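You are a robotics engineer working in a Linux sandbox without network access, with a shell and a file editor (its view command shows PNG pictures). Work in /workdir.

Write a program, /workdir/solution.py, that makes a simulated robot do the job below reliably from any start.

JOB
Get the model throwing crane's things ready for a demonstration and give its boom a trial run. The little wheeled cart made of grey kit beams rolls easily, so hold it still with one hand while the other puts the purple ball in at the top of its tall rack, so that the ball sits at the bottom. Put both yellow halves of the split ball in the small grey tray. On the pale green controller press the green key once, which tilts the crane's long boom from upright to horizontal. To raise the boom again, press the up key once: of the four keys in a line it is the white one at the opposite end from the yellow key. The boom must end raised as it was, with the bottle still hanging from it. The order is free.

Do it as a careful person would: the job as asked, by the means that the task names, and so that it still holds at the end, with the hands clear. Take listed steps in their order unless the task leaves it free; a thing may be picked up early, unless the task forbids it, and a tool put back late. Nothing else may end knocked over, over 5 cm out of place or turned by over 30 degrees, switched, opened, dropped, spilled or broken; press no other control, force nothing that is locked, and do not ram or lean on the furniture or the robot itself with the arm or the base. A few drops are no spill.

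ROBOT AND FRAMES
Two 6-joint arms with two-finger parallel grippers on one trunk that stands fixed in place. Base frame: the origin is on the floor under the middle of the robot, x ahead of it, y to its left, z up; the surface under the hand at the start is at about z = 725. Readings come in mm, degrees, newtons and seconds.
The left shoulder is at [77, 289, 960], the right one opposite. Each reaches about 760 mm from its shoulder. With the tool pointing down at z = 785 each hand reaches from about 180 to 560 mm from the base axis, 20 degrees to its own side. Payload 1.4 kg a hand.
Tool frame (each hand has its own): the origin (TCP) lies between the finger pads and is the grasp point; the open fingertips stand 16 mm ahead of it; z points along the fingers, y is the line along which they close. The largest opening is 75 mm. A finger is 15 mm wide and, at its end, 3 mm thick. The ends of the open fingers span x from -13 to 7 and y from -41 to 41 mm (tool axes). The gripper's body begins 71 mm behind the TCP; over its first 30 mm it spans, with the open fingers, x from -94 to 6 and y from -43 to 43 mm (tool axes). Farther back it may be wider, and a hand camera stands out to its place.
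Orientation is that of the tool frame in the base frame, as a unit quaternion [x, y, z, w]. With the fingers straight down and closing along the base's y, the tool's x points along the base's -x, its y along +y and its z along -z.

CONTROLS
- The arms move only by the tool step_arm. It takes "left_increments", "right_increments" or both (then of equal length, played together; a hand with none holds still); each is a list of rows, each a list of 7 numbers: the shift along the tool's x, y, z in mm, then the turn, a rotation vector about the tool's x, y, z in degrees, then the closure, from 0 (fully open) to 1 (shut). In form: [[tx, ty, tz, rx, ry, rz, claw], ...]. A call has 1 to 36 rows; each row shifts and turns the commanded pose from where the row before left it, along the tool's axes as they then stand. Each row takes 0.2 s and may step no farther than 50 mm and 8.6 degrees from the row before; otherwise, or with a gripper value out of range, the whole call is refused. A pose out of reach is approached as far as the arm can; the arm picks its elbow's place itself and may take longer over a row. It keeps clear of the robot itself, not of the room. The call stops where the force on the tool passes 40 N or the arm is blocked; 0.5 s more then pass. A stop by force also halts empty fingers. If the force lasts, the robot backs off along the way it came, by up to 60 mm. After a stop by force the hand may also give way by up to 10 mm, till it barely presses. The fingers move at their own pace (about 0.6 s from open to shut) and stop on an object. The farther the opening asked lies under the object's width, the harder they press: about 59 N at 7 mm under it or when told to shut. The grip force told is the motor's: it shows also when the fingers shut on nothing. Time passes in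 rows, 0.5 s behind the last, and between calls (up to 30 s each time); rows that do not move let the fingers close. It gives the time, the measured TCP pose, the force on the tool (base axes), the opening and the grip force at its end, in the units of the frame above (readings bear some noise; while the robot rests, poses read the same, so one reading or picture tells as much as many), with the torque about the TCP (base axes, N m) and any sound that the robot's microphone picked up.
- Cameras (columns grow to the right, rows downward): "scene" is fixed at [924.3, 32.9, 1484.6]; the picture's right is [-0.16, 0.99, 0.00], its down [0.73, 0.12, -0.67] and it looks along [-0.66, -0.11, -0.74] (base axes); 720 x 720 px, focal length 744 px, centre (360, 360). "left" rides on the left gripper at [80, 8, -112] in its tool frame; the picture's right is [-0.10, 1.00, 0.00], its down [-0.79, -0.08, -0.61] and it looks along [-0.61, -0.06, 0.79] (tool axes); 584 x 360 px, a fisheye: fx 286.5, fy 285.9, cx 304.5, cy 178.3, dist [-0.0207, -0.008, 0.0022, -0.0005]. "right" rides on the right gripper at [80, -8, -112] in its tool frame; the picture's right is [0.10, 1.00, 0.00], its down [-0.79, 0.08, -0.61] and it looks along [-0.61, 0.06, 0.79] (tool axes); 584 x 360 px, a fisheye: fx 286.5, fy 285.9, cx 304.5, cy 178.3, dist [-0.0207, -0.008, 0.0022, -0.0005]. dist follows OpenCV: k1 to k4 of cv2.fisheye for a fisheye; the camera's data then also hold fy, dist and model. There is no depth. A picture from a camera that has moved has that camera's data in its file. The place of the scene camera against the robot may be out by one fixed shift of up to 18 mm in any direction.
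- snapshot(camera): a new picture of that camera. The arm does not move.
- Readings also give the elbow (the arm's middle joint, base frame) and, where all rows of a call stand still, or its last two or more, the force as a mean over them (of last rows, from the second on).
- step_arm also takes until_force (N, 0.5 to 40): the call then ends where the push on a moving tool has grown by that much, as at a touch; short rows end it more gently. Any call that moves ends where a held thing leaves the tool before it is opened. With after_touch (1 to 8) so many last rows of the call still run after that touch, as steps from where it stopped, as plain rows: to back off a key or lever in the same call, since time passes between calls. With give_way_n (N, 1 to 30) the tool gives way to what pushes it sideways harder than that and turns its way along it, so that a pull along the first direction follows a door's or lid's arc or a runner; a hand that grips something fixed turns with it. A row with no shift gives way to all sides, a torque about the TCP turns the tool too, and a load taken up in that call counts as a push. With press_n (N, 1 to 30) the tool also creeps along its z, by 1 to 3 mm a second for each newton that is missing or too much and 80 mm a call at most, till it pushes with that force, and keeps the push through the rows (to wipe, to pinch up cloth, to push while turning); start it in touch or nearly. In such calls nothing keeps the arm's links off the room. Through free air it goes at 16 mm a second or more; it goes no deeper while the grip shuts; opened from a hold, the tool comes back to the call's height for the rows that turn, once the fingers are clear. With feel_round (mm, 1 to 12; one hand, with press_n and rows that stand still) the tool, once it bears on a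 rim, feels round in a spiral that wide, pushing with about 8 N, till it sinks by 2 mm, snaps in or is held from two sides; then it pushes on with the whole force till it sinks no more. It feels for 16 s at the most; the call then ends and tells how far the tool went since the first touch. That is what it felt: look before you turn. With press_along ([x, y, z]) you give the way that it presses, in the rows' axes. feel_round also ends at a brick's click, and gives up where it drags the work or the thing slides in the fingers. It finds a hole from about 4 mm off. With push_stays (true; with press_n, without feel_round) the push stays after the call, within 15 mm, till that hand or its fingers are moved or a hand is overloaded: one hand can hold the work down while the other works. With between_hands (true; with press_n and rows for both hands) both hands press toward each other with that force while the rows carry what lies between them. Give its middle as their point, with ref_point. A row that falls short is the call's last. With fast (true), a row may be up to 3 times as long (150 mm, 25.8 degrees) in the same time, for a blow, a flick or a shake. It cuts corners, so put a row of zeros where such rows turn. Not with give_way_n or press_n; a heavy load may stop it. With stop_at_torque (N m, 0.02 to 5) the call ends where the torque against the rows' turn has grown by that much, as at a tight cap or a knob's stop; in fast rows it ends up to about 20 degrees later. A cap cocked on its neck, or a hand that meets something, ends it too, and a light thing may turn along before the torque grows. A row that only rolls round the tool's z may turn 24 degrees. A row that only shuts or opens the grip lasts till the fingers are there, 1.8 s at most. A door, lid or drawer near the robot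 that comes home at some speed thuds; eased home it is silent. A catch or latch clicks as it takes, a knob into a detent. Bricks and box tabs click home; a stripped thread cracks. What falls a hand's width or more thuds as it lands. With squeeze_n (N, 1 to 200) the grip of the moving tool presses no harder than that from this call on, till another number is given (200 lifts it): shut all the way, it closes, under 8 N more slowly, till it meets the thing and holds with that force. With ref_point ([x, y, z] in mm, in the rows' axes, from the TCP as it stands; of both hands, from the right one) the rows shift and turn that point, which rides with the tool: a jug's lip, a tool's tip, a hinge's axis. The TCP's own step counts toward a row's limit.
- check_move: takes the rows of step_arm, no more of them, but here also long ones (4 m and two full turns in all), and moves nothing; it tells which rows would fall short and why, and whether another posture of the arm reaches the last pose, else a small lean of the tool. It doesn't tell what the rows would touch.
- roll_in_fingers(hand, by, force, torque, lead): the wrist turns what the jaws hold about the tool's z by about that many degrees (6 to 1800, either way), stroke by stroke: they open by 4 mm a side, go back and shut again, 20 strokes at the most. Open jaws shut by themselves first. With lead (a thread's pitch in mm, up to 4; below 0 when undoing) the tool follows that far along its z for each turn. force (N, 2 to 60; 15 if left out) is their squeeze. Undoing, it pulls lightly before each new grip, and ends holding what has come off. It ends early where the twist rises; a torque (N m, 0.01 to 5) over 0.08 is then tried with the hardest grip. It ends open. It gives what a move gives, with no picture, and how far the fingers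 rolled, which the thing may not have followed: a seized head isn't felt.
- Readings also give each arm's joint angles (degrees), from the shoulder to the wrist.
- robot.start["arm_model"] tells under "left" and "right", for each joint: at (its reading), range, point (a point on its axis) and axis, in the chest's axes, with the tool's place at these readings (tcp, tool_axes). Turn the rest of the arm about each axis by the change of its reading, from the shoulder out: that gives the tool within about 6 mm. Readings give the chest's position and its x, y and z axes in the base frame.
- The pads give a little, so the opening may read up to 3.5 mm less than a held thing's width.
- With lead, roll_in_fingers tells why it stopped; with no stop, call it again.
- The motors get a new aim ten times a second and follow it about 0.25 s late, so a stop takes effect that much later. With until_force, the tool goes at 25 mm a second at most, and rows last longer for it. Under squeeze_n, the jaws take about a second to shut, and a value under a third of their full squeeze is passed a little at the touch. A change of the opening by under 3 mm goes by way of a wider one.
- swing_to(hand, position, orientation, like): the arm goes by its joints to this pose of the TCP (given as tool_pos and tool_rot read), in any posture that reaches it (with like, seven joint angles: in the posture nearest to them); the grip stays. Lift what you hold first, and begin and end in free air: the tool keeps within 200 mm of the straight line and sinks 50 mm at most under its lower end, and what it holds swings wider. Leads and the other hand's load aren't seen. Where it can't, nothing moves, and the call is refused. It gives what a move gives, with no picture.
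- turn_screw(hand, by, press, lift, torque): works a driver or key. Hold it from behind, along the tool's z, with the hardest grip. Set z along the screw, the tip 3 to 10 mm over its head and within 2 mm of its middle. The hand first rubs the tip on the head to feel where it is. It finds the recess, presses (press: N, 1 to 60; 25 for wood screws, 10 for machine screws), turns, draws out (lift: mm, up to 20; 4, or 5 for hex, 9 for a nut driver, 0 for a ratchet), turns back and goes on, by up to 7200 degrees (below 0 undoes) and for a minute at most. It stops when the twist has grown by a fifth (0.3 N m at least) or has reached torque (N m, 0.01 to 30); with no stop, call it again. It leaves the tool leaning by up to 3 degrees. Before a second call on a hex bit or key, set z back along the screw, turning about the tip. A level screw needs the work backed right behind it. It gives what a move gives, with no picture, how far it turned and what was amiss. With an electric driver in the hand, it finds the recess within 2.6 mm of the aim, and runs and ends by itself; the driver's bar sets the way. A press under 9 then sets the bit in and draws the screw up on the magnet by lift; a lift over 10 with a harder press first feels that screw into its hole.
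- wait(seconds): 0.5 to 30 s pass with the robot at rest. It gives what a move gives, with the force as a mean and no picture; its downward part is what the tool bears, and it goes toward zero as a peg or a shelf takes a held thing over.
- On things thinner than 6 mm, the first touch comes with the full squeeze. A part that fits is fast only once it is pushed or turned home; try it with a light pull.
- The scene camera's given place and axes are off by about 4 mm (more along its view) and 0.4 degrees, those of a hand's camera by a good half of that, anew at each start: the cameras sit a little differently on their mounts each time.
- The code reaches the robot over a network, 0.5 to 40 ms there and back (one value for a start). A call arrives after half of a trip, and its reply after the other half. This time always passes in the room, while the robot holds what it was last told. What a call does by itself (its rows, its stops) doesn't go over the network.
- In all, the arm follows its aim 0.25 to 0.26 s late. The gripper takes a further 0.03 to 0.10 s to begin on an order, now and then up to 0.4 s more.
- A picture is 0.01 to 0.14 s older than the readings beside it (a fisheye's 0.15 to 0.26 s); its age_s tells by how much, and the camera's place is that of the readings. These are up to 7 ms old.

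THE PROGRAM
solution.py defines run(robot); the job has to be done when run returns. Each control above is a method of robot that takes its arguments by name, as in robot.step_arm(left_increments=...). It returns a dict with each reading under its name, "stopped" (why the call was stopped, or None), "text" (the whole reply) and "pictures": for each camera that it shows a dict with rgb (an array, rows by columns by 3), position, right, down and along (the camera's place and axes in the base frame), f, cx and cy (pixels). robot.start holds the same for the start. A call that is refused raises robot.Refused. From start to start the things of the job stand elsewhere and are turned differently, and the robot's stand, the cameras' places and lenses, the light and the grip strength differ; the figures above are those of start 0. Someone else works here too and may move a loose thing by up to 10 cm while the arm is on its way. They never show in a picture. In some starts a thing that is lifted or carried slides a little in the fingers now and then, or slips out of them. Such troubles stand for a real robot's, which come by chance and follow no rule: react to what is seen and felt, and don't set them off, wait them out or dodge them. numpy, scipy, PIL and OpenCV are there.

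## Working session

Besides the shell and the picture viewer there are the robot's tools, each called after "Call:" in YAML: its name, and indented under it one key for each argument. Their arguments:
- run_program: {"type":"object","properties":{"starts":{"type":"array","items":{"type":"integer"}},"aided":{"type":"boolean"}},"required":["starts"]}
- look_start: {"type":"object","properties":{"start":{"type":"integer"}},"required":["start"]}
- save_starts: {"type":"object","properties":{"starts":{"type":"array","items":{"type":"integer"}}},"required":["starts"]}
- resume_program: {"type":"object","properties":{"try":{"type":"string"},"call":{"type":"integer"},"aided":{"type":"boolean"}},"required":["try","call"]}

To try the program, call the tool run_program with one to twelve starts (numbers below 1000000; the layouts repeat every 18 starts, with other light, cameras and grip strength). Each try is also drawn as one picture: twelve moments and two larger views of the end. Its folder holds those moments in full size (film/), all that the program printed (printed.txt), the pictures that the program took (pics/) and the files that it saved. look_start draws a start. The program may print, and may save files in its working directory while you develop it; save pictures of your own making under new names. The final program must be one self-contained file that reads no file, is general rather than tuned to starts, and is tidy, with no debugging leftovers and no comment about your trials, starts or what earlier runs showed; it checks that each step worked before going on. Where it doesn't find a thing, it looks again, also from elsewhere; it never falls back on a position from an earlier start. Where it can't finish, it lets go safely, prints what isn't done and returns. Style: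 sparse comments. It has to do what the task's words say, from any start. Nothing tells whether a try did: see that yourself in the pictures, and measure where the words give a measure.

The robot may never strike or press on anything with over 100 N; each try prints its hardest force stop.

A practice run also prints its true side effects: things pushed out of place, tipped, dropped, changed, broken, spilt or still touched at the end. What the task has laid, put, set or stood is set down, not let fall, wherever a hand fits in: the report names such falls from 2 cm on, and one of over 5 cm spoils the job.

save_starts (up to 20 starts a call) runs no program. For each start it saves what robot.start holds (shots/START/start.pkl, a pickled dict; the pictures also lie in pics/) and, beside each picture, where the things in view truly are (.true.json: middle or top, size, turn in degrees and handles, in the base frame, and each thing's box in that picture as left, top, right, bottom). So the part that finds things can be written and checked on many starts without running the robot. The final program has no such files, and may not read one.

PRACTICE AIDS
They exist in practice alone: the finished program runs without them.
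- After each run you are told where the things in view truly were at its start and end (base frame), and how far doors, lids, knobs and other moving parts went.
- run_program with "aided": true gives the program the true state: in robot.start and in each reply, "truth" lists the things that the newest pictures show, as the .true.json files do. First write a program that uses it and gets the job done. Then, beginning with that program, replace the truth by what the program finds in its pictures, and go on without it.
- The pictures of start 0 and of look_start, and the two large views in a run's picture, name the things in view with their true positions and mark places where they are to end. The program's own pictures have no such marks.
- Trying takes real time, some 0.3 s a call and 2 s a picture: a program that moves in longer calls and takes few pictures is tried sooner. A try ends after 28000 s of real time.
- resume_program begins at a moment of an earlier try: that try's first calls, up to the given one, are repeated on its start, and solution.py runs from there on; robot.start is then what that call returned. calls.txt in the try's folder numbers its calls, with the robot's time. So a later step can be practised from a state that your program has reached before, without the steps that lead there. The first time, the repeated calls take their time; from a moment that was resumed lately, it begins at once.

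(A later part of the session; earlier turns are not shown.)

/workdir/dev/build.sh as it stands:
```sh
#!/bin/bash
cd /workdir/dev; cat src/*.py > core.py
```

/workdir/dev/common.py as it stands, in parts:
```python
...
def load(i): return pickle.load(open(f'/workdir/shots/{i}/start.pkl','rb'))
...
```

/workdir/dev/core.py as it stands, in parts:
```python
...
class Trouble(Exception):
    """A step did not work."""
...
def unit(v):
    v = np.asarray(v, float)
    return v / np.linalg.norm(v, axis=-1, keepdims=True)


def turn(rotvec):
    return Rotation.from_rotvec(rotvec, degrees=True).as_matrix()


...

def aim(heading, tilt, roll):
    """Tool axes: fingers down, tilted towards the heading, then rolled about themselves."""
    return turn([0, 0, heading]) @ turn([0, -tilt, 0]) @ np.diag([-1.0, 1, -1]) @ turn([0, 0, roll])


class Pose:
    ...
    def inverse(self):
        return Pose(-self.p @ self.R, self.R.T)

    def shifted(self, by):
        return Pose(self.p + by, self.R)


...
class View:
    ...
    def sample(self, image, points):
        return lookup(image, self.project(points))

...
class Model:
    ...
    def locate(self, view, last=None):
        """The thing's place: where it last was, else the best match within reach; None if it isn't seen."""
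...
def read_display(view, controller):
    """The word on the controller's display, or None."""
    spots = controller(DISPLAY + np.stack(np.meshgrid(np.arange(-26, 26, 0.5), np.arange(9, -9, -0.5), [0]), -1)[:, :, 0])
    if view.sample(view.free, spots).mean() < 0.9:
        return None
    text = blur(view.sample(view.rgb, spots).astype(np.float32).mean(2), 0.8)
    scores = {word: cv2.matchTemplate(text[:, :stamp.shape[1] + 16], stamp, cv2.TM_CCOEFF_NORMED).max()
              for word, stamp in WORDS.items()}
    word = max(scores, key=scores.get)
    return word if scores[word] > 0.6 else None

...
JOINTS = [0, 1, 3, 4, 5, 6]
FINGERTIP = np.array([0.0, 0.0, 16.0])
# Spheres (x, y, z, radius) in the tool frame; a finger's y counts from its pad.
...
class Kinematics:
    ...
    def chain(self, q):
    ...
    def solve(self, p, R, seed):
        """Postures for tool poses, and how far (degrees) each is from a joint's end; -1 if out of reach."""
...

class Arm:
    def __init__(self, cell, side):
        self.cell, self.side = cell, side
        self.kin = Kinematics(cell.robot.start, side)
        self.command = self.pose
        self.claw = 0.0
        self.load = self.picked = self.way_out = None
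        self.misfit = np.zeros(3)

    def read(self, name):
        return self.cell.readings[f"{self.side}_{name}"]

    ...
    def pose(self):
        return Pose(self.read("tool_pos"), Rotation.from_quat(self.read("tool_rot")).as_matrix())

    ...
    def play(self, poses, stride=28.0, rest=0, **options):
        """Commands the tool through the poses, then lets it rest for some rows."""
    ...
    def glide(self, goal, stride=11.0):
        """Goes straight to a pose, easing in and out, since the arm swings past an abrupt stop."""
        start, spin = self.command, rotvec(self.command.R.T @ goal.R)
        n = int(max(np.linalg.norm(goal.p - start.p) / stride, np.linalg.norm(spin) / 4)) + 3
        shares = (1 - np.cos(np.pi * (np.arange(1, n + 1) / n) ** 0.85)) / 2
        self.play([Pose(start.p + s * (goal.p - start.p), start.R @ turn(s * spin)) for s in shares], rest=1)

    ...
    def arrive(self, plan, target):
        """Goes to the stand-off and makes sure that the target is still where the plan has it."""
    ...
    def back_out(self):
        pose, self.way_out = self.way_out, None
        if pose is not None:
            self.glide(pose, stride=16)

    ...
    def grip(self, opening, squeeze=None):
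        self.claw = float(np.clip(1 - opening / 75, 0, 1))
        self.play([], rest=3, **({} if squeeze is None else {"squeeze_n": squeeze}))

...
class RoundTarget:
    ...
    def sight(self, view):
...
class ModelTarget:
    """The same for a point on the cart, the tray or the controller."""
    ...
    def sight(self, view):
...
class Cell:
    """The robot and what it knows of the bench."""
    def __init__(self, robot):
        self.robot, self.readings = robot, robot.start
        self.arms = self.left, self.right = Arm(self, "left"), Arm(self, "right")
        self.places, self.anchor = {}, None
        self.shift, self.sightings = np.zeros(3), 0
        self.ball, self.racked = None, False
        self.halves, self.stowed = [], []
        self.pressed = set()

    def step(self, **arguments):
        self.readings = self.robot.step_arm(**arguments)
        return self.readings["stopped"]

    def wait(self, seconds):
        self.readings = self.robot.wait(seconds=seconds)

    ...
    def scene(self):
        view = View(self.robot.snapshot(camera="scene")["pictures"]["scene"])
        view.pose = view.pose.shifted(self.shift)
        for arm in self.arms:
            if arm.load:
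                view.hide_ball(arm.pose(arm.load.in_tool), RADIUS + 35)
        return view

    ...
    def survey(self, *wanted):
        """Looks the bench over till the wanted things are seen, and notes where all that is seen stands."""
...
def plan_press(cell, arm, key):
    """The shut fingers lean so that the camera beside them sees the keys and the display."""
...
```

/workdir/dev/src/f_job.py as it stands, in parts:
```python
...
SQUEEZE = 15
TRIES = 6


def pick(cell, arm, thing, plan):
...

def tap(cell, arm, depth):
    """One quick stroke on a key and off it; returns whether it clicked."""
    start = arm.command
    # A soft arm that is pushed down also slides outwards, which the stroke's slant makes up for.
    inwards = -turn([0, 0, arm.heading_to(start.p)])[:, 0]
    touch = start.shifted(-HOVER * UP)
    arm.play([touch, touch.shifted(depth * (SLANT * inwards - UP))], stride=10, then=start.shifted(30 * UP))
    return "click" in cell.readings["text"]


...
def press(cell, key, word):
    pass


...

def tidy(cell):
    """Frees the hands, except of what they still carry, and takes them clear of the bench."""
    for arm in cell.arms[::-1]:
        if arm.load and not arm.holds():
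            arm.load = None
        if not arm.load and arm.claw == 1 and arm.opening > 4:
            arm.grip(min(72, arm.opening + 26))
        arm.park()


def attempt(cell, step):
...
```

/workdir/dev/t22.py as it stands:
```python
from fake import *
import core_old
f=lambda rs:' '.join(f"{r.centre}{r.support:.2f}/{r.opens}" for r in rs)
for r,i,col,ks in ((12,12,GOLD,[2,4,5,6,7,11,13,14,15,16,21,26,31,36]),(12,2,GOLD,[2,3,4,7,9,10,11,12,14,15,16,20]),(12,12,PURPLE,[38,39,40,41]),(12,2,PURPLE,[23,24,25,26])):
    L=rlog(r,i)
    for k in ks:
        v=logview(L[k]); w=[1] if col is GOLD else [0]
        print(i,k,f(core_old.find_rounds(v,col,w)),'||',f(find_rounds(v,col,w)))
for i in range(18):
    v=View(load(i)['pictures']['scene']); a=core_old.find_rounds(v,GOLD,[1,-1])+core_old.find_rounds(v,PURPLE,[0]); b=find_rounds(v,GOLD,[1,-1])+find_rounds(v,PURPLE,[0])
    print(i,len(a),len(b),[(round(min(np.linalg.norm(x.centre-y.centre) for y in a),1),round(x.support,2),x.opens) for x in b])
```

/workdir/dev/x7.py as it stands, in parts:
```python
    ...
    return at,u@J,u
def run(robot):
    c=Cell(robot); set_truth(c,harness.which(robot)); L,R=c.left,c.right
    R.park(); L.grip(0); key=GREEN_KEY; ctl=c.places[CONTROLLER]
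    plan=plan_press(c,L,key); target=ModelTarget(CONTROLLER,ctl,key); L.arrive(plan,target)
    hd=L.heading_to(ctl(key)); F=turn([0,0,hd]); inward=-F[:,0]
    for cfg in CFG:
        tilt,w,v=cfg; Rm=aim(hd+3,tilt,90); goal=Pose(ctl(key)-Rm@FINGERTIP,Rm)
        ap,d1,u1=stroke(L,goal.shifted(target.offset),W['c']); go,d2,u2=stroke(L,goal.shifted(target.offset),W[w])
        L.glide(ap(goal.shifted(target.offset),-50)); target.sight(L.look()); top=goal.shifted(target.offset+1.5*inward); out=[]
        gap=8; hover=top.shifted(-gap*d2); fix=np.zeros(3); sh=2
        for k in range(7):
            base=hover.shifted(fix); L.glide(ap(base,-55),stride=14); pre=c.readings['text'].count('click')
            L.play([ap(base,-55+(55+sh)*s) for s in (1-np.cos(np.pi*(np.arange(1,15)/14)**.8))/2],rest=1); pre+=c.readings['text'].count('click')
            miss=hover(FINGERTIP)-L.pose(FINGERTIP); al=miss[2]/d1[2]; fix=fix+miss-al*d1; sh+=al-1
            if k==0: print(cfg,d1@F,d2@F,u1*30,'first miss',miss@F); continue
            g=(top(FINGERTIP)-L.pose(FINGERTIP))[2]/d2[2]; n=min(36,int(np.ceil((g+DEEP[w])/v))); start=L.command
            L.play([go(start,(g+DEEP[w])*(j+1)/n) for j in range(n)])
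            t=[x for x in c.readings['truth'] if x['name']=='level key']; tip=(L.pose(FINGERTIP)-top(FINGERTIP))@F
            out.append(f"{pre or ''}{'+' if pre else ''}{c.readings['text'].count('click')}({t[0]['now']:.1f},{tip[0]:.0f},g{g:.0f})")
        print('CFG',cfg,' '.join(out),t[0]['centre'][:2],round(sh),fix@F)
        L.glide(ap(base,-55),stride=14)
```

```bash
cd /workdir/dev; ./build.sh; timeout 550 python t22.py
```

```text
12 2 [498.6  45.7 752. ]0.93/1 || [498.7  45.7 752. ]0.93/1
12 4 [498.5  45.6 752.3]0.93/1 || [498.6  45.5 752.2]0.93/1
12 5 [499.9  47.5 751.1]0.92/1 || [499.9  47.4 751. ]0.92/1
12 6 [501.1  46.1 749.8]0.83/1 || [501.2  45.9 749.8]0.91/1
12 7 [501.1  42.  749.7]0.75/1 || [501.3  41.9 749.7]0.90/1
12 11 [458.3 141.8 758.1]0.88/1 [504.9 260.  757.1]0.78/1 || [458.2 141.8 758.2]0.92/1 [505.1 260.2 756.9]0.90/1
12 13 [504.1 260.3 749.4]0.67/1 [457.3 141.3 751.2]0.38/1 || [504.3 260.5 749.4]0.89/1 [456.8 141.2 751.8]0.37/1
12 14 [503.5 258.8 748.6]0.68/1 || [503.9 259.1 748.5]0.91/1
12 15 [505.  257.8 747.6]0.67/1 [458.3 138.8 750.1]0.36/1 || [504.8 257.6 747.8]0.82/1 [458.2 138.7 749.9]0.36/1
12 16 [494.2 243.8 754.6]0.42/1 [461.3 137.1 749.1]0.37/1 || [493.7 243.1 755.3]0.42/1 [461.1 137.  749. ]0.37/1
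12 21 [489.9 238.6 758.6]0.43/1 || [507.3 256.9 746.8]0.67/1
12 26 [488.  247.9 756.5]0.42/1 [461.  137.1 749.2]0.35/1 || [488.  247.9 756.5]0.42/1 [460.7 137.  749.3]0.35/1
12 31 [492.  241.5 756.5]0.42/1 [460.9 137.1 749.2]0.36/1 || [492.2 241.9 756.2]0.42/1 [460.6 137.1 749.2]0.36/1
12 36 [491.  240.1 757.9]0.43/1 [461.7 137.2 748.6]0.36/1 || [491.2 240.3 757.8]0.43/1 [461.3 137.2 748.8]0.36/1
2 2 [537.5 151.9 753.9]0.83/1 || [538.4 152.8 753.5]0.91/1
2 3 [537.7 148.3 754.1]0.80/1 || [538.6 149.1 754. ]0.89/1
2 4 [539.6 150.4 754. ]0.81/1 || [539.7 150.5 754. ]0.80/1
2 7 [526.3 -67.5 754.4]0.88/1 [474.5  73.2 762. ]0.85/1 || [529.4 -69.2 752.9]0.87/1 [474.7  73.3 761.9]0.83/1
2 9 [542.6 -67.5 745.2]0.77/1 || [542.4 -68.2 745.5]0.88/1
2 10 [543.8 -68.  744.4]0.69/1 || [543.1 -70.  745.7]0.79/1
2 11 [543.3 -66.8 744.6]0.65/1 || [542.5 -69.6 746.3]0.73/1
2 12  || 
2 14 [542.7 -67.  745. ]0.76/1 || [542.2 -68.1 745.5]0.90/1
2 15 [543.7 -67.1 744. ]0.63/1 || [542.6 -68.9 745.5]0.62/1
2 16 [542.2 -65.4 745.5]0.56/1 || [542.2 -65.4 745.5]0.56/1
2 20 [440.1  16.  755.3]0.93/1 [476.8  65.2 754.7]0.74/1 || [440.4  16.1 755.1]0.89/1 [477.1  65.4 754.6]0.73/1
12 38 [ 494.1 -135.6  746.1]1.00/0 || [ 494.1 -135.6  746.1]1.00/0
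12 39 [ 493.5 -134.2  745.6]1.00/0 || [ 493.5 -134.2  745.6]1.00/0
12 40 [ 496.2 -137.5  745.4]0.92/0 || [ 496.2 -137.5  745.4]0.92/0
12 41 [ 497.4 -138.7  744.7]0.85/0 || [ 497.4 -138.7  744.7]0.85/0
2 23 [ 593.5 -249.6  749.8]1.01/0 || [ 593.5 -249.6  749.8]1.01/0
2 24 [ 592.9 -248.8  748.7]1.00/0 || [ 592.9 -248.8  748.7]1.00/0
2 25 [ 592.8 -246.7  748.2]1.00/0 || [ 592.8 -246.7  748.2]1.00/0
2 26 [ 593.3 -245.2  747.1]0.91/0 || [ 593.3 -245.2  747.1]0.91/0
0 3 3 [(np.float64(0.3), np.float64(1.08), 1), (np.float64(0.3), np.float64(1.02), 1), (np.float64(0.0), np.float64(1.07), 0)]
1 3 3 [(np.float64(0.4), np.float64(0.92), 1), (np.float64(0.7), np.float64(0.83), 1), (np.float64(0.0), np.float64(1.11), 0)]
2 3 3 [(np.float64(0.5), np.float64(0.92), 1), (np.float64(0.5), np.float64(0.68), 1), (np.float64(0.0), np.float64(1.09), 0)]
3 3 3 [(np.float64(0.2), np.float64(0.96), 1), (np.float64(0.8), np.float64(0.63), 1), (np.float64(0.0), np.float64(1.07), 0)]
4 3 3 [(np.float64(0.8), np.float64(0.9), 1), (np.float64(0.1), np.float64(0.89), 1), (np.float64(0.0), np.float64(1.12), 0)]
5 3 3 [(np.float64(0.0), np.float64(1.08), 1), (np.float64(0.0), np.float64(0.99), 1), (np.float64(0.0), np.float64(1.01), 0)]
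6 3 3 [(np.float64(0.2), np.float64(0.97), 1), (np.float64(0.1), np.float64(0.82), 1), (np.float64(0.0), np.float64(1.09), 0)]
7 3 3 [(np.float64(0.3), np.float64(0.95), 1), (np.float64(0.5), np.float64(0.91), 1), (np.float64(0.0), np.float64(1.08), 0)]
8 3 3 [(np.float64(0.0), np.float64(0.97), 1), (np.float64(0.4), np.float64(0.96), 1), (np.float64(0.0), np.float64(1.06), 0)]
9 3 3 [(np.float64(1.3), np.float64(0.92), 1), (np.float64(0.1), np.float64(0.85), 1), (np.float64(0.0), np.float64(1.05), 0)]
10 3 3 [(np.float64(0.1), np.float64(0.96), 1), (np.float64(0.1), np.float64(0.81), 1), (np.float64(0.0), np.float64(1.11), 0)]
11 3 3 [(np.float64(0.3), np.float64(0.85), 1), (np.float64(0.3), np.float64(0.74), 1), (np.float64(0.0), np.float64(1.1), 0)]
12 3 3 [(np.float64(0.2), np.float64(1.09), 1), (np.float64(0.1), np.float64(1.0), 1), (np.float64(0.0), np.float64(1.03), 0)]
13 3 3 [(np.float64(0.0), np.float64(0.95), 1), (np.float64(0.0), np.float64(0.87), 1), (np.float64(0.0), np.float64(1.01), 0)]
14 3 3 [(np.float64(0.9), np.float64(0.91), 1), (np.float64(0.5), np.float64(0.81), 1), (np.float64(0.0), np.float64(1.09), 0)]
15 3 3 [(np.float64(0.2), np.float64(1.1), 1), (np.float64(0.1), np.float64(1.02), 1), (np.float64(0.0), np.float64(1.05), 0)]
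16 3 3 [(np.float64(0.1), np.float64(0.94), 1), (np.float64(0.6), np.float64(0.93), 1), (np.float64(0.0), np.float64(1.09), 0)]
17 3 3 [(np.float64(0.0), np.float64(0.91), 1), (np.float64(0.0), np.float64(0.86), 1), (np.float64(0.0), np.float64(1.03), 0)]
```

```bash
cd /workdir; cat runs/017_start0/out.txt | head -30; cat runs/012_start12/out.txt | head -80; python - <<'E'
import pickle
c=pickle.load(open('/workdir/runs/017_start0/calls.pkl','rb'))
for n,k,r in c:
    if 'click' in r.get('text',''):
        print(r['text']); print(r.keys()); break
E
```

```text
     sight controller 0.74 [ 1.2 -8.7 22.6] [-5.4 -4.2  0.3]
     sight controller 0.75 [  1.5 -12.1  22.2] [-5.4 -4.7  0.3]
     sight controller 0.67 [ -2.3 -12.5  20.3] [-4.9 -4.7  0.6]
(44, 'c', 1.3) [-0.4  0.  -0.9] [-0.4  0.  -0.9] [-0.   1.6  1.   0.9 -0.   0. ] first miss [-2.7 -1.2 -8.6]
  !! 13 None ['heard: click']
  !! 16 None ['heard: click']
  !! 19 None ['heard: click']
  !! 22 None ['heard: click']
  !! 25 None ['heard: click']
  !! 28 None ['heard: click']
CFG (44, 'c', 1.3) 1(2.0,-1,g9) 1(2.0,0,g10) 1(2.0,-0,g8) 1(2.0,0,g7) 1(2.0,0,g10) 1(2.0,2,g5) [640.0, 30.0] 5 [-2.8 -1.1  0. ]
     sight controller 0.67 [-2.  -8.4 21.2] [-5.7 -4.1  0.4]
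(44, 'c', 4) [-0.4  0.1 -0.9] [-0.4  0.1 -0.9] [-0.   1.6  1.   0.9 -0.   0. ] first miss [-5.6 -0.3 -2.9]
  !! 36 None ['heard: click']
  !! 39 None ['heard: click']
  !! 42 None ['heard: click']
  !! 45 None ['heard: click']
  !! 48 None ['heard: click']
  !! 51 None ['heard: click']
CFG (44, 'c', 4) 1(2.0,-1,g12) 1(1.6,-0,g6) 1(2.0,-1,g10) 1(2.0,-3,g9) 1(1.8,-1,g9) 1(2.0,-1,g11) [640.0, 30.0] 7 [-3.8 -3.8  0. ]
     sight controller 0.66 [-1.8 -8.1 21.3] [-5.6 -4.2  0.5]
(44, 's', 1.2) [-0.4  0.  -0.9] [-0.3  0.  -1. ] [-0.   1.6  1.   0.9 -0.   0. ] first miss [-7.3 -2.9 -5.8]
  !! 59 None ['heard: click']
  !! 62 None ['heard: click']
  !! 63 None ['heard: click']
  !! 65 None ['heard: click']
  !! 68 None ['heard: click']
  !! 71 None ['heard: click']
  !! 74 None ['heard: click']
CFG (44, 's', 1.2) 1(2.0,-1,g9) 1(2.0,-1,g7) 1+1(2.0,-0,g9) 1(2.0,-1,g7) 1(2.0,-0,g11) 1(1.9,-2,g5) [640.0, 30.0] 2 [-2.5  1.6  0. ]
   survey set() {'cart': (array([336.1, -79.7]), -126), 'controller': (array([636.4,  60.1]), -119), 'tray': (array([441.9, 135.7]), 127)} [ 488.9 -161.   751.1] False [(array([503.7, 232.6, 751.2]), 1), (array([494.7,  12.2, 751.2]), 1)] []
clear_halves 3
   survey set() {'cart': (array([336. , -79.7]), -126), 'controller': (array([636.4,  60.1]), -119), 'tray': (array([441.8, 135.7]), 127)} [ 488.8 -161.   751.1] False [(array([503.7, 232.7, 751.2]), 1), (array([494.7,  12.1, 751.2]), 1)] []
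     sight half [ 3.8 33.6  0.8]
clear_halves: the half is not where it was
   survey set() {'cart': (array([336. , -79.7]), -126), 'controller': (array([636.4,  60.1]), -119), 'tray': (array([441.7, 135.7]), 126)} [ 488.8 -161.   751.1] False [(array([503.7, 232.7, 751.2]), 1), (array([494.7,  12.1, 751.2]), 1)] []
     sight half [ 3.8 33.4  1.1]
     sight half [ 5.2 35.3 -0.2]
     sight half [ 6.4 33.9 -1.4]
     sight half [ 6.4 29.9 -1.6]
   gripped 50.8
     sight tray 0.8 [ 4.3 34.4  2.4] [ 1.2  2.5 -1.1]
     sight tray 0.81 [ 3.9 29.9  0.7] [ 2.8  5.2 -0.1]
     sight tray 0.73 [ 4.6 26.3  4.5] [ 0.2  6.3 -0.5]
   stowed [array([-23.6,   2.3,  27.8])]
   survey set() {'cart': (array([336. , -79.7]), -126), 'controller': (array([636.4,  60.1]), -119), 'tray': (array([441.2, 135.8]), 126)} [ 488.9 -160.9  751.1] False [(array([503.7, 232.6, 751.2]), 1)] [array([-27.7,   5.2,  26.2])]
     sight half [ 0.4 27.7 -1.8]
     sight half [-0.2 26.2 -2.6]
     sight half [ 1.3 25.2 -3.6]
     sight half [-9.6 11.1  3.4]
clear_halves: the half has shifted
   survey set() {'cart': (array([336. , -79.7]), -126), 'controller': (array([636.4,  60.1]), -119), 'tray': (array([441. , 135.9]), 126)} [ 488.9 -161.   751.1] False [(array([503.7, 232.6, 751.2]), 1)] [array([-27.9,   5.3,  26.2])]
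     sight half [ 1.1 27.8 -2.1]
     sight half [-0.1 26.1 -2.8]
     sight half [ 1.7 25.  -4. ]
     sight half [-13.8   6.    7.4]
clear_halves: the half has shifted
   survey set() {'cart': (array([336. , -79.7]), -126), 'controller': (array([636.4,  60.1]), -119), 'tray': (array([441. , 135.9]), 126)} [ 488.8 -161.   751.1] False [(array([503.7, 232.6, 751.2]), 1)] [array([-27.9,   5.2,  26.2])]
     sight half [ 0.9 27.7 -2.1]
     sight half [ 0.1 26.2 -3.1]
     sight half [ 1.5 25.2 -3.7]
     sight half [-15.7  15.2   5.3]
clear_halves: the half has shifted
   survey set() {'cart': (array([336. , -79.7]), -126), 'controller': (array([636.4,  60.1]), -119), 'tray': (array([441.1, 135.9]), 126)} [ 488.8 -161.   751.1] False [(array([503.7, 232.7, 751.2]), 1)] [array([-27.9,   5.2,  26.2])]
     sight half [ 0.8 27.7 -2. ]
     sight half [ 0.1 26.2 -3. ]
     sight half [ 1.6 25.  -3.7]
     sight half [-11.7   8.9   5.3]
clear_halves: the half has shifted
   survey set() {'cart': (array([336. , -79.7]), -126), 'controller': (array([636.4,  60.1]), -119), 'tray': (array([441. , 135.9]), 126)} [ 488.8 -161.   751.1] False [(array([503.7, 232.6, 751.2]), 1)] [array([-27.9,   5.3,  26.2])]
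     sight half [ 0.6 27.4 -1.7]
     sight half [ 0.2 26.2 -3.1]
     sight half [ 1.6 25.4 -4. ]
     sight half [-12.7   7.5   6.7]
clear_halves: the half has shifted
-> False 118 258.4
load_ball 118
   survey set() {'cart': (array([336. , -79.7]), -126), 'controller': (array([636.4,  60.1]), -119), 'tray': (array([441.1, 135.9]), 126)} [ 488.9 -161.   751.1] False [(array([503.7, 232.6, 751.2]), 1)] [array([-27.9,   5.2,  26.2])]
     sight ball [ 5.2 25.4 -5. ]
     sight ball [ 4.7 26.8 -5.5]
     sight ball [ 7.3 23.6 -5.7]
     sight ball [ 8.6 22.3 -6.4]
   gripped 50.2
load_ball: the hand does not see the cart where it was
   survey set() {'cart': (array([336. , -79.7]), -126), 'controller': (array([636.4,  60.1]), -119), 'tray': (array([441. , 135.9]), 126)} None False [(array([503.7, 232.6, 751.2]), 1)] [array([-27.9,   5.2,  26.2])]
load_ball: the hand does not see the cart where it was
   survey set() {'cart': (array([336. , -79.7]), -126), 'controller': (array([636.4,  60.1]), -119), 'tray': (array([441. , 135.9]), 126)} None False [(array([503.7, 232.6, 751.2]), 1)] [array([-27.9,   5.2,  26.2])]
load_ball: the hand does not see the cart where it was
   survey set() {'cart': (array([336. , -79.7]), -126), 'controller': (array([636.4,  60.1]), -119), 'tray': (array([441. , 135.9]), 126)} None False [(array([503.7, 232.7, 751.2]), 1)] [array([-27.9,   5.2,  26.2])]
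load_ball: the hand does not see the cart where it was
   survey set() {'cart': (array([336. , -79.7]), -126), 'controller': (array([636.4,  60.1]), -119), 'tray': (array([441. , 135.9]), 126)} None False [(array([503.7, 232.6, 751.2]), 1)] [array([-27.9,   5.2,  26.2])]
load_ball: the hand does not see the cart where it was
   survey set() {'cart': (array([336. , -79.7]), -126), 'controller': (array([636.4,  60.1]), -119), 'tray': (array([441. , 135.9]), 126)} None False [(array([503.7, 232.6, 751.2]), 1)] [array([-27.9,   5.2,  26.2])]
     sight cart 0.36 [ 8.3 27.5 -1.2] [2.7 2.4 0.2]
     sight cart 0.52 [10.8 32.7  1.6] [ 2.4  4.2 -1. ]
     sight cart 0.52 [10.8 31.5  1.3] [ 2.3  3.9 -1.3]
     sight cart 0.52 [12.2 31.3  0.7] [ 2.1  3.3 -0.8]
   holding 11.5
     sight cart 0.62 [ 4.1 29.2 -1.2] [0.9 2.2 3.1]
     sight cart 0.65 [ 4.7 29.1 -0.7] [0.9 2.7 3.1]
     sight cart 0.64 [ 6.2 28.  -1.2] [0.9 2.5 3. ]
  !! 185 None ['heard: thud']
-> True 192 443.1
   survey set() {'cart': (array([333. , -78.4]), -123), 'controller': (array([636.4,  60.1]), -119), 'tray': (array([441. , 135.9]), 126)} None True [(array([503.7, 232.6, 751.2]), 1)] [array([-27.9,   5.2,  26.2])]
real 848
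clock: 36.2
left_tool_pos: [625.5, 22.2, 799.3]
left_tool_rot: [0.772, 0.521, 0.207, 0.299]
left_force: [-5.1, 4.1, 5.0]
left_wrist_torque: [-0.04, 0.09, -0.03]
left_gripper_width: 0.1
left_finger_force: 42.1
left_joint angles: [32.0, 60.3, 0.0, 70.6, 6.9, 97.2, -82.7]
left_elbow: [268.0, 168.2, 1089.9]
right_tool_pos: [229.2, -228.0, 1016.1]
right_tool_rot: [0.001, 0.988, 0.001, 0.153]
right_force: [0.4, 0.9, 0.9]
right_wrist_torque: [0.05, 0.01, 0.0]
right_gripper_width: 75.3
right_finger_force: 0.0
right_joint angles: [24.0, -24.6, 0.0, 114.8, 73.6, 97.0, 23.0]
right_elbow: [-21.2, -334.8, 1198.6]
left joints allow a turn about the tool's z of: [30.0, -200.0]
chest position: [-0.1, -0.0, 959.9]
chest axes: [[1.0, 0.0, 0.0001], [0.0, 1.0, 0.0], [-0.0001, 0.0, 1.0]]
heard: click
dict_keys(['stopped', 'text', 'clock', 'left_tool_pos', 'left_tool_rot', 'left_force', 'left_wrist_torque', 'left_gripper_width', 'left_finger_force', 'left_joint angles', 'left_elbow', 'right_tool_pos', 'right_tool_rot', 'right_force', 'right_wrist_torque', 'right_gripper_width', 'right_finger_force', 'right_joint angles', 'right_elbow', "left joints allow a turn about the tool's z of", 'chest position', 'chest axes', 'heard'])
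```

```bash
cd /workdir/dev; python - <<'E'
import pickle,glob
s=set()
for f in glob.glob('/workdir/runs/*/calls.pkl'):
    for n,k,r in pickle.load(open(f,'rb')):
        if 'heard' in r: s.add((n,repr(r['heard'])))
        if r.get('stopped'): s.add((n,'STOP',repr(r['stopped'])[:150]))
print(*s,sep='\n')
E
python - <<'E'
import re
p='/workdir/dev/src/f_job.py'; s=open(p).read()
a=s.index('def tap('); b=s.index('def tidy(')
s=s[:a]+'''def press(cell, arm, key, outwards, depth):
    """One stroke on a key, aimed so far outwards of its middle; returns whether it clicked."""
    plan, target = plan_press(cell, arm, key), ModelTarget(CONTROLLER, cell.places[CONTROLLER], key)
    arm.grip(0, 40)
    arm.arrive(plan, target)
    stroke, clicks = Stroke(arm, plan.goal.shifted(target.offset)), cell.clicks
    ahead = unit(plan.goal.R[:, 2] * [1, 1, 0])
    hover = plan.goal.shifted(target.offset + outwards * ahead - HOVER * stroke.way)
    # The joints stick, so a miss is mended by making the whole approach again.
    for _ in range(6):
        arm.way_out, *approach = stroke.poses(hover, 55 * (np.r_[0, eased(14)] - 1))
        arm.glide(arm.way_out)
        arm.play(approach, rest=1)
        if cell.clicks > clicks:
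            break
        miss = plan.goal(FINGERTIP) + target.sight(arm.look()) + outwards * ahead - arm.pose(FINGERTIP)
        gap = miss[2] / stroke.way[2]
        aside = miss - gap * stroke.way
        print("   hover", round(gap, 1), round(aside @ ahead, 1), round(np.linalg.norm(aside), 1))  # DEV
        if abs(aside @ ahead) < 1.3 and np.linalg.norm(aside) < 4 and gap < HOVER + 5:
            arm.play(stroke.poses(hover, np.linspace(0, gap + depth, min(36, int((gap + depth) / 1.3)) + 1)[1:]))
            break
        hover = hover.shifted(aside + (gap - HOVER) * stroke.way)
    arm.back_out()
    print("   pressed", cell.clicks - clicks)  # DEV
    return cell.clicks > clicks


def watch_display(cell, arm, wanted):
    """Reads the display till it shows the wanted word, for as long as the boom may take; returns the last word read."""
    word = None
    for look in range(5):
        cell.wait(2)
        view = cell.scene()
        place = CONTROLLER.locate(view, cell.places[CONTROLLER])
        word = place and read_display(view, place)
        if word is None and look > 2:
            plan, target = plan_press(cell, arm, GREEN_KEY), ModelTarget(CONTROLLER, cell.places[CONTROLLER], GREEN_KEY)
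            arm.arrive(plan, target)
            view = arm.look()
            target.sight(view)
            word = read_display(view, target.pose)
        print("   display", word)  # DEV
        if word == wanted:
            break
    return word


def try_boom(cell):
    arm = cell.left
    for key, word in ((GREEN_KEY, "LEVEL"), (UP_KEY, "UP")):
        if word in cell.reached:
            continue
        if not cell.clicked:
            cell.survey("controller")
            cell.clicked = press(cell, arm, key, *next(cell.strokes))
        shown = watch_display(cell, arm, word)
        # A key that has clicked is pressed again only if the display says that it did not take.
        if shown != word and (shown or not cell.clicked):
            cell.clicked = False
            raise Trouble(f"the display does not show {word}")
        cell.reached.append(word)
        cell.clicked = False
        cell.wait(3)


'''+s[b:]
s=s.replace("TRIES = 6\n","TRIES = 6\nHOVER = 11.0\n")
s+='''

def run(robot):
    cell = Cell(robot)
    steps = {clear_halves: "the halves are not both in the tray", load_ball: "the ball is not in the cart's rack",
             try_boom: "the boom has not been lowered and raised"}
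    # The second round finds each thing done, or does it again.
    for _ in range(2):
        undone = [lack for step, lack in steps.items() if not attempt(cell, step)]
    print("Not done: " + "; ".join(undone) if undone else "All done.")
'''
open(p,'w').write(s)
E
```

```text
('step_arm', 'STOP', "'stopped in row 1 (left hand): the force on the tool passed its limit at 40 N (the readings are from after the stop); the commanded pose is now the me")
('step_arm', "'thud'")
('step_arm', "'click, click, click'")
('step_arm', "'click, click'")
('step_arm', 'STOP', "'stopped in row 3 (left hand): the force on the tool passed its limit at 40 N (the readings are from after the stop); the commanded pose is now the me")
('step_arm', "'click, click, click, click'")
('step_arm', "'click'")
```

```bash
cd /workdir/dev; python - <<'E'
def sub(p,a,b):
    p='/workdir/dev/src/'+p; s=open(p).read(); assert s.count(a)==1,(p,a,s.count(a)); open(p,'w').write(s.replace(a,b))
sub('a_geom.py','''def aim(heading''','''def eased(count):
    """Shares of a way that start and end slowly."""
    return (1 - np.cos(np.pi * (np.arange(1, count + 1) / count) ** 0.85)) / 2


def aim(heading''')
sub('c_arm.py','''        shares = (1 - np.cos(np.pi * (np.arange(1, n + 1) / n) ** 0.85)) / 2
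        self.play([Pose(start.p + s * (goal.p - start.p), start.R @ turn(s * spin)) for s in shares], rest=1)''','''        self.play([Pose(start.p + s * (goal.p - start.p), start.R @ turn(s * spin)) for s in eased(n)], rest=1)''')
sub('c_arm.py','''class Arm:
''','''class Stroke:
    """A fingertip's way down along which the soft joints yield, so that pressing on neither slides nor bounces it."""

    def __init__(self, arm, pose):
        self.kin = arm.kin
        self.posture = arm.kin.solve(pose.p[None], pose.R[None], arm.joints)[0]
        _, p, R = arm.kin.chain(self.posture + np.vstack([np.zeros(6), 0.1 * np.eye(6)]))
        tips = p + R @ FINGERTIP
        J = (tips[1:] - tips[0]) / 0.1
        self.rates = -J[:, 2] * SOFTNESS / np.linalg.norm(J[:, 2] * SOFTNESS @ J)
        self.way = self.rates @ J

    def poses(self, start, lengths):
        _, p, R = self.kin.chain(self.posture + np.outer([0, *lengths], self.rates))
        origin = start @ Pose(p[0], R[0]).inverse()
        return [origin @ Pose(a, b) for a, b in zip(p[1:], R[1:])]


class Arm:
''')
sub('c_arm.py','''FINGERTIP =''','''SOFTNESS = np.array([1, 1, 1, 2, 0, 0])
FINGERTIP =''')
sub('d_cell.py','''        self.pressed = set()

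    def step(self, **arguments):
        self.readings = self.robot.step_arm(**arguments)
''','''        self.reached, self.clicked, self.misses = [], False, 0

    def step(self, **arguments):
        self.readings = self.robot.step_arm(**arguments)
        self.clicked |= "click" in self.readings.get("heard", "")
''')
sub('b_zmodels.py','''    if view.sample(view.free, spots).mean() < 0.9:
        return None
''','')
sub('f_job.py','''; returns whether it clicked."""''','''."""''')
sub('f_job.py','''    stroke, clicks = Stroke(arm, plan.goal.shifted(target.offset)), cell.clicks
    ahead = unit(plan.goal.R[:, 2] * [1, 1, 0])
''','''    stroke, ahead = Stroke(arm, plan.goal.shifted(target.offset)), unit(plan.goal.R[:, 2] * [1, 1, 0])
''')
sub('f_job.py','''        if cell.clicks > clicks:
''','''        if cell.clicked:
''')
sub('f_job.py','''    print("   pressed", cell.clicks - clicks)  # DEV
    return cell.clicks > clicks
''','')
sub('f_job.py','''            cell.clicked = press(cell, arm, key, *next(cell.strokes))
''','''            press(cell, arm, key, *STROKES[cell.misses % len(STROKES)])
''')
sub('f_job.py','''            cell.clicked = False
            raise''','''            cell.clicked, cell.misses = False, cell.misses + 1
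            raise''')
sub('f_job.py','HOVER = 11.0\n','HOVER = 11.0\nSTROKES = [(-1.5, 24), (1, 27), (-4, 27), (-1.5, 32), (3.5, 30), (-6.5, 30)]\n')
E
cat > x8.py <<'E'
from fake import *
import core
def run(robot):
    for name in ('clear_halves','load_ball','try_boom'):
        def mk(f):
            def g(cell):
                robot.tag=f.__name__[:5]; print('==',f.__name__,len(robot.calls),cell.readings['clock']); return f(cell)
            g.__name__=f.__name__; return g
        setattr(core,name,mk(getattr(core,name)))
    core.run(robot); print('calls',len(robot.calls),robot.last['clock'])
E
./use.sh x8; python -c "import x8"
```

```text
(no output)
```

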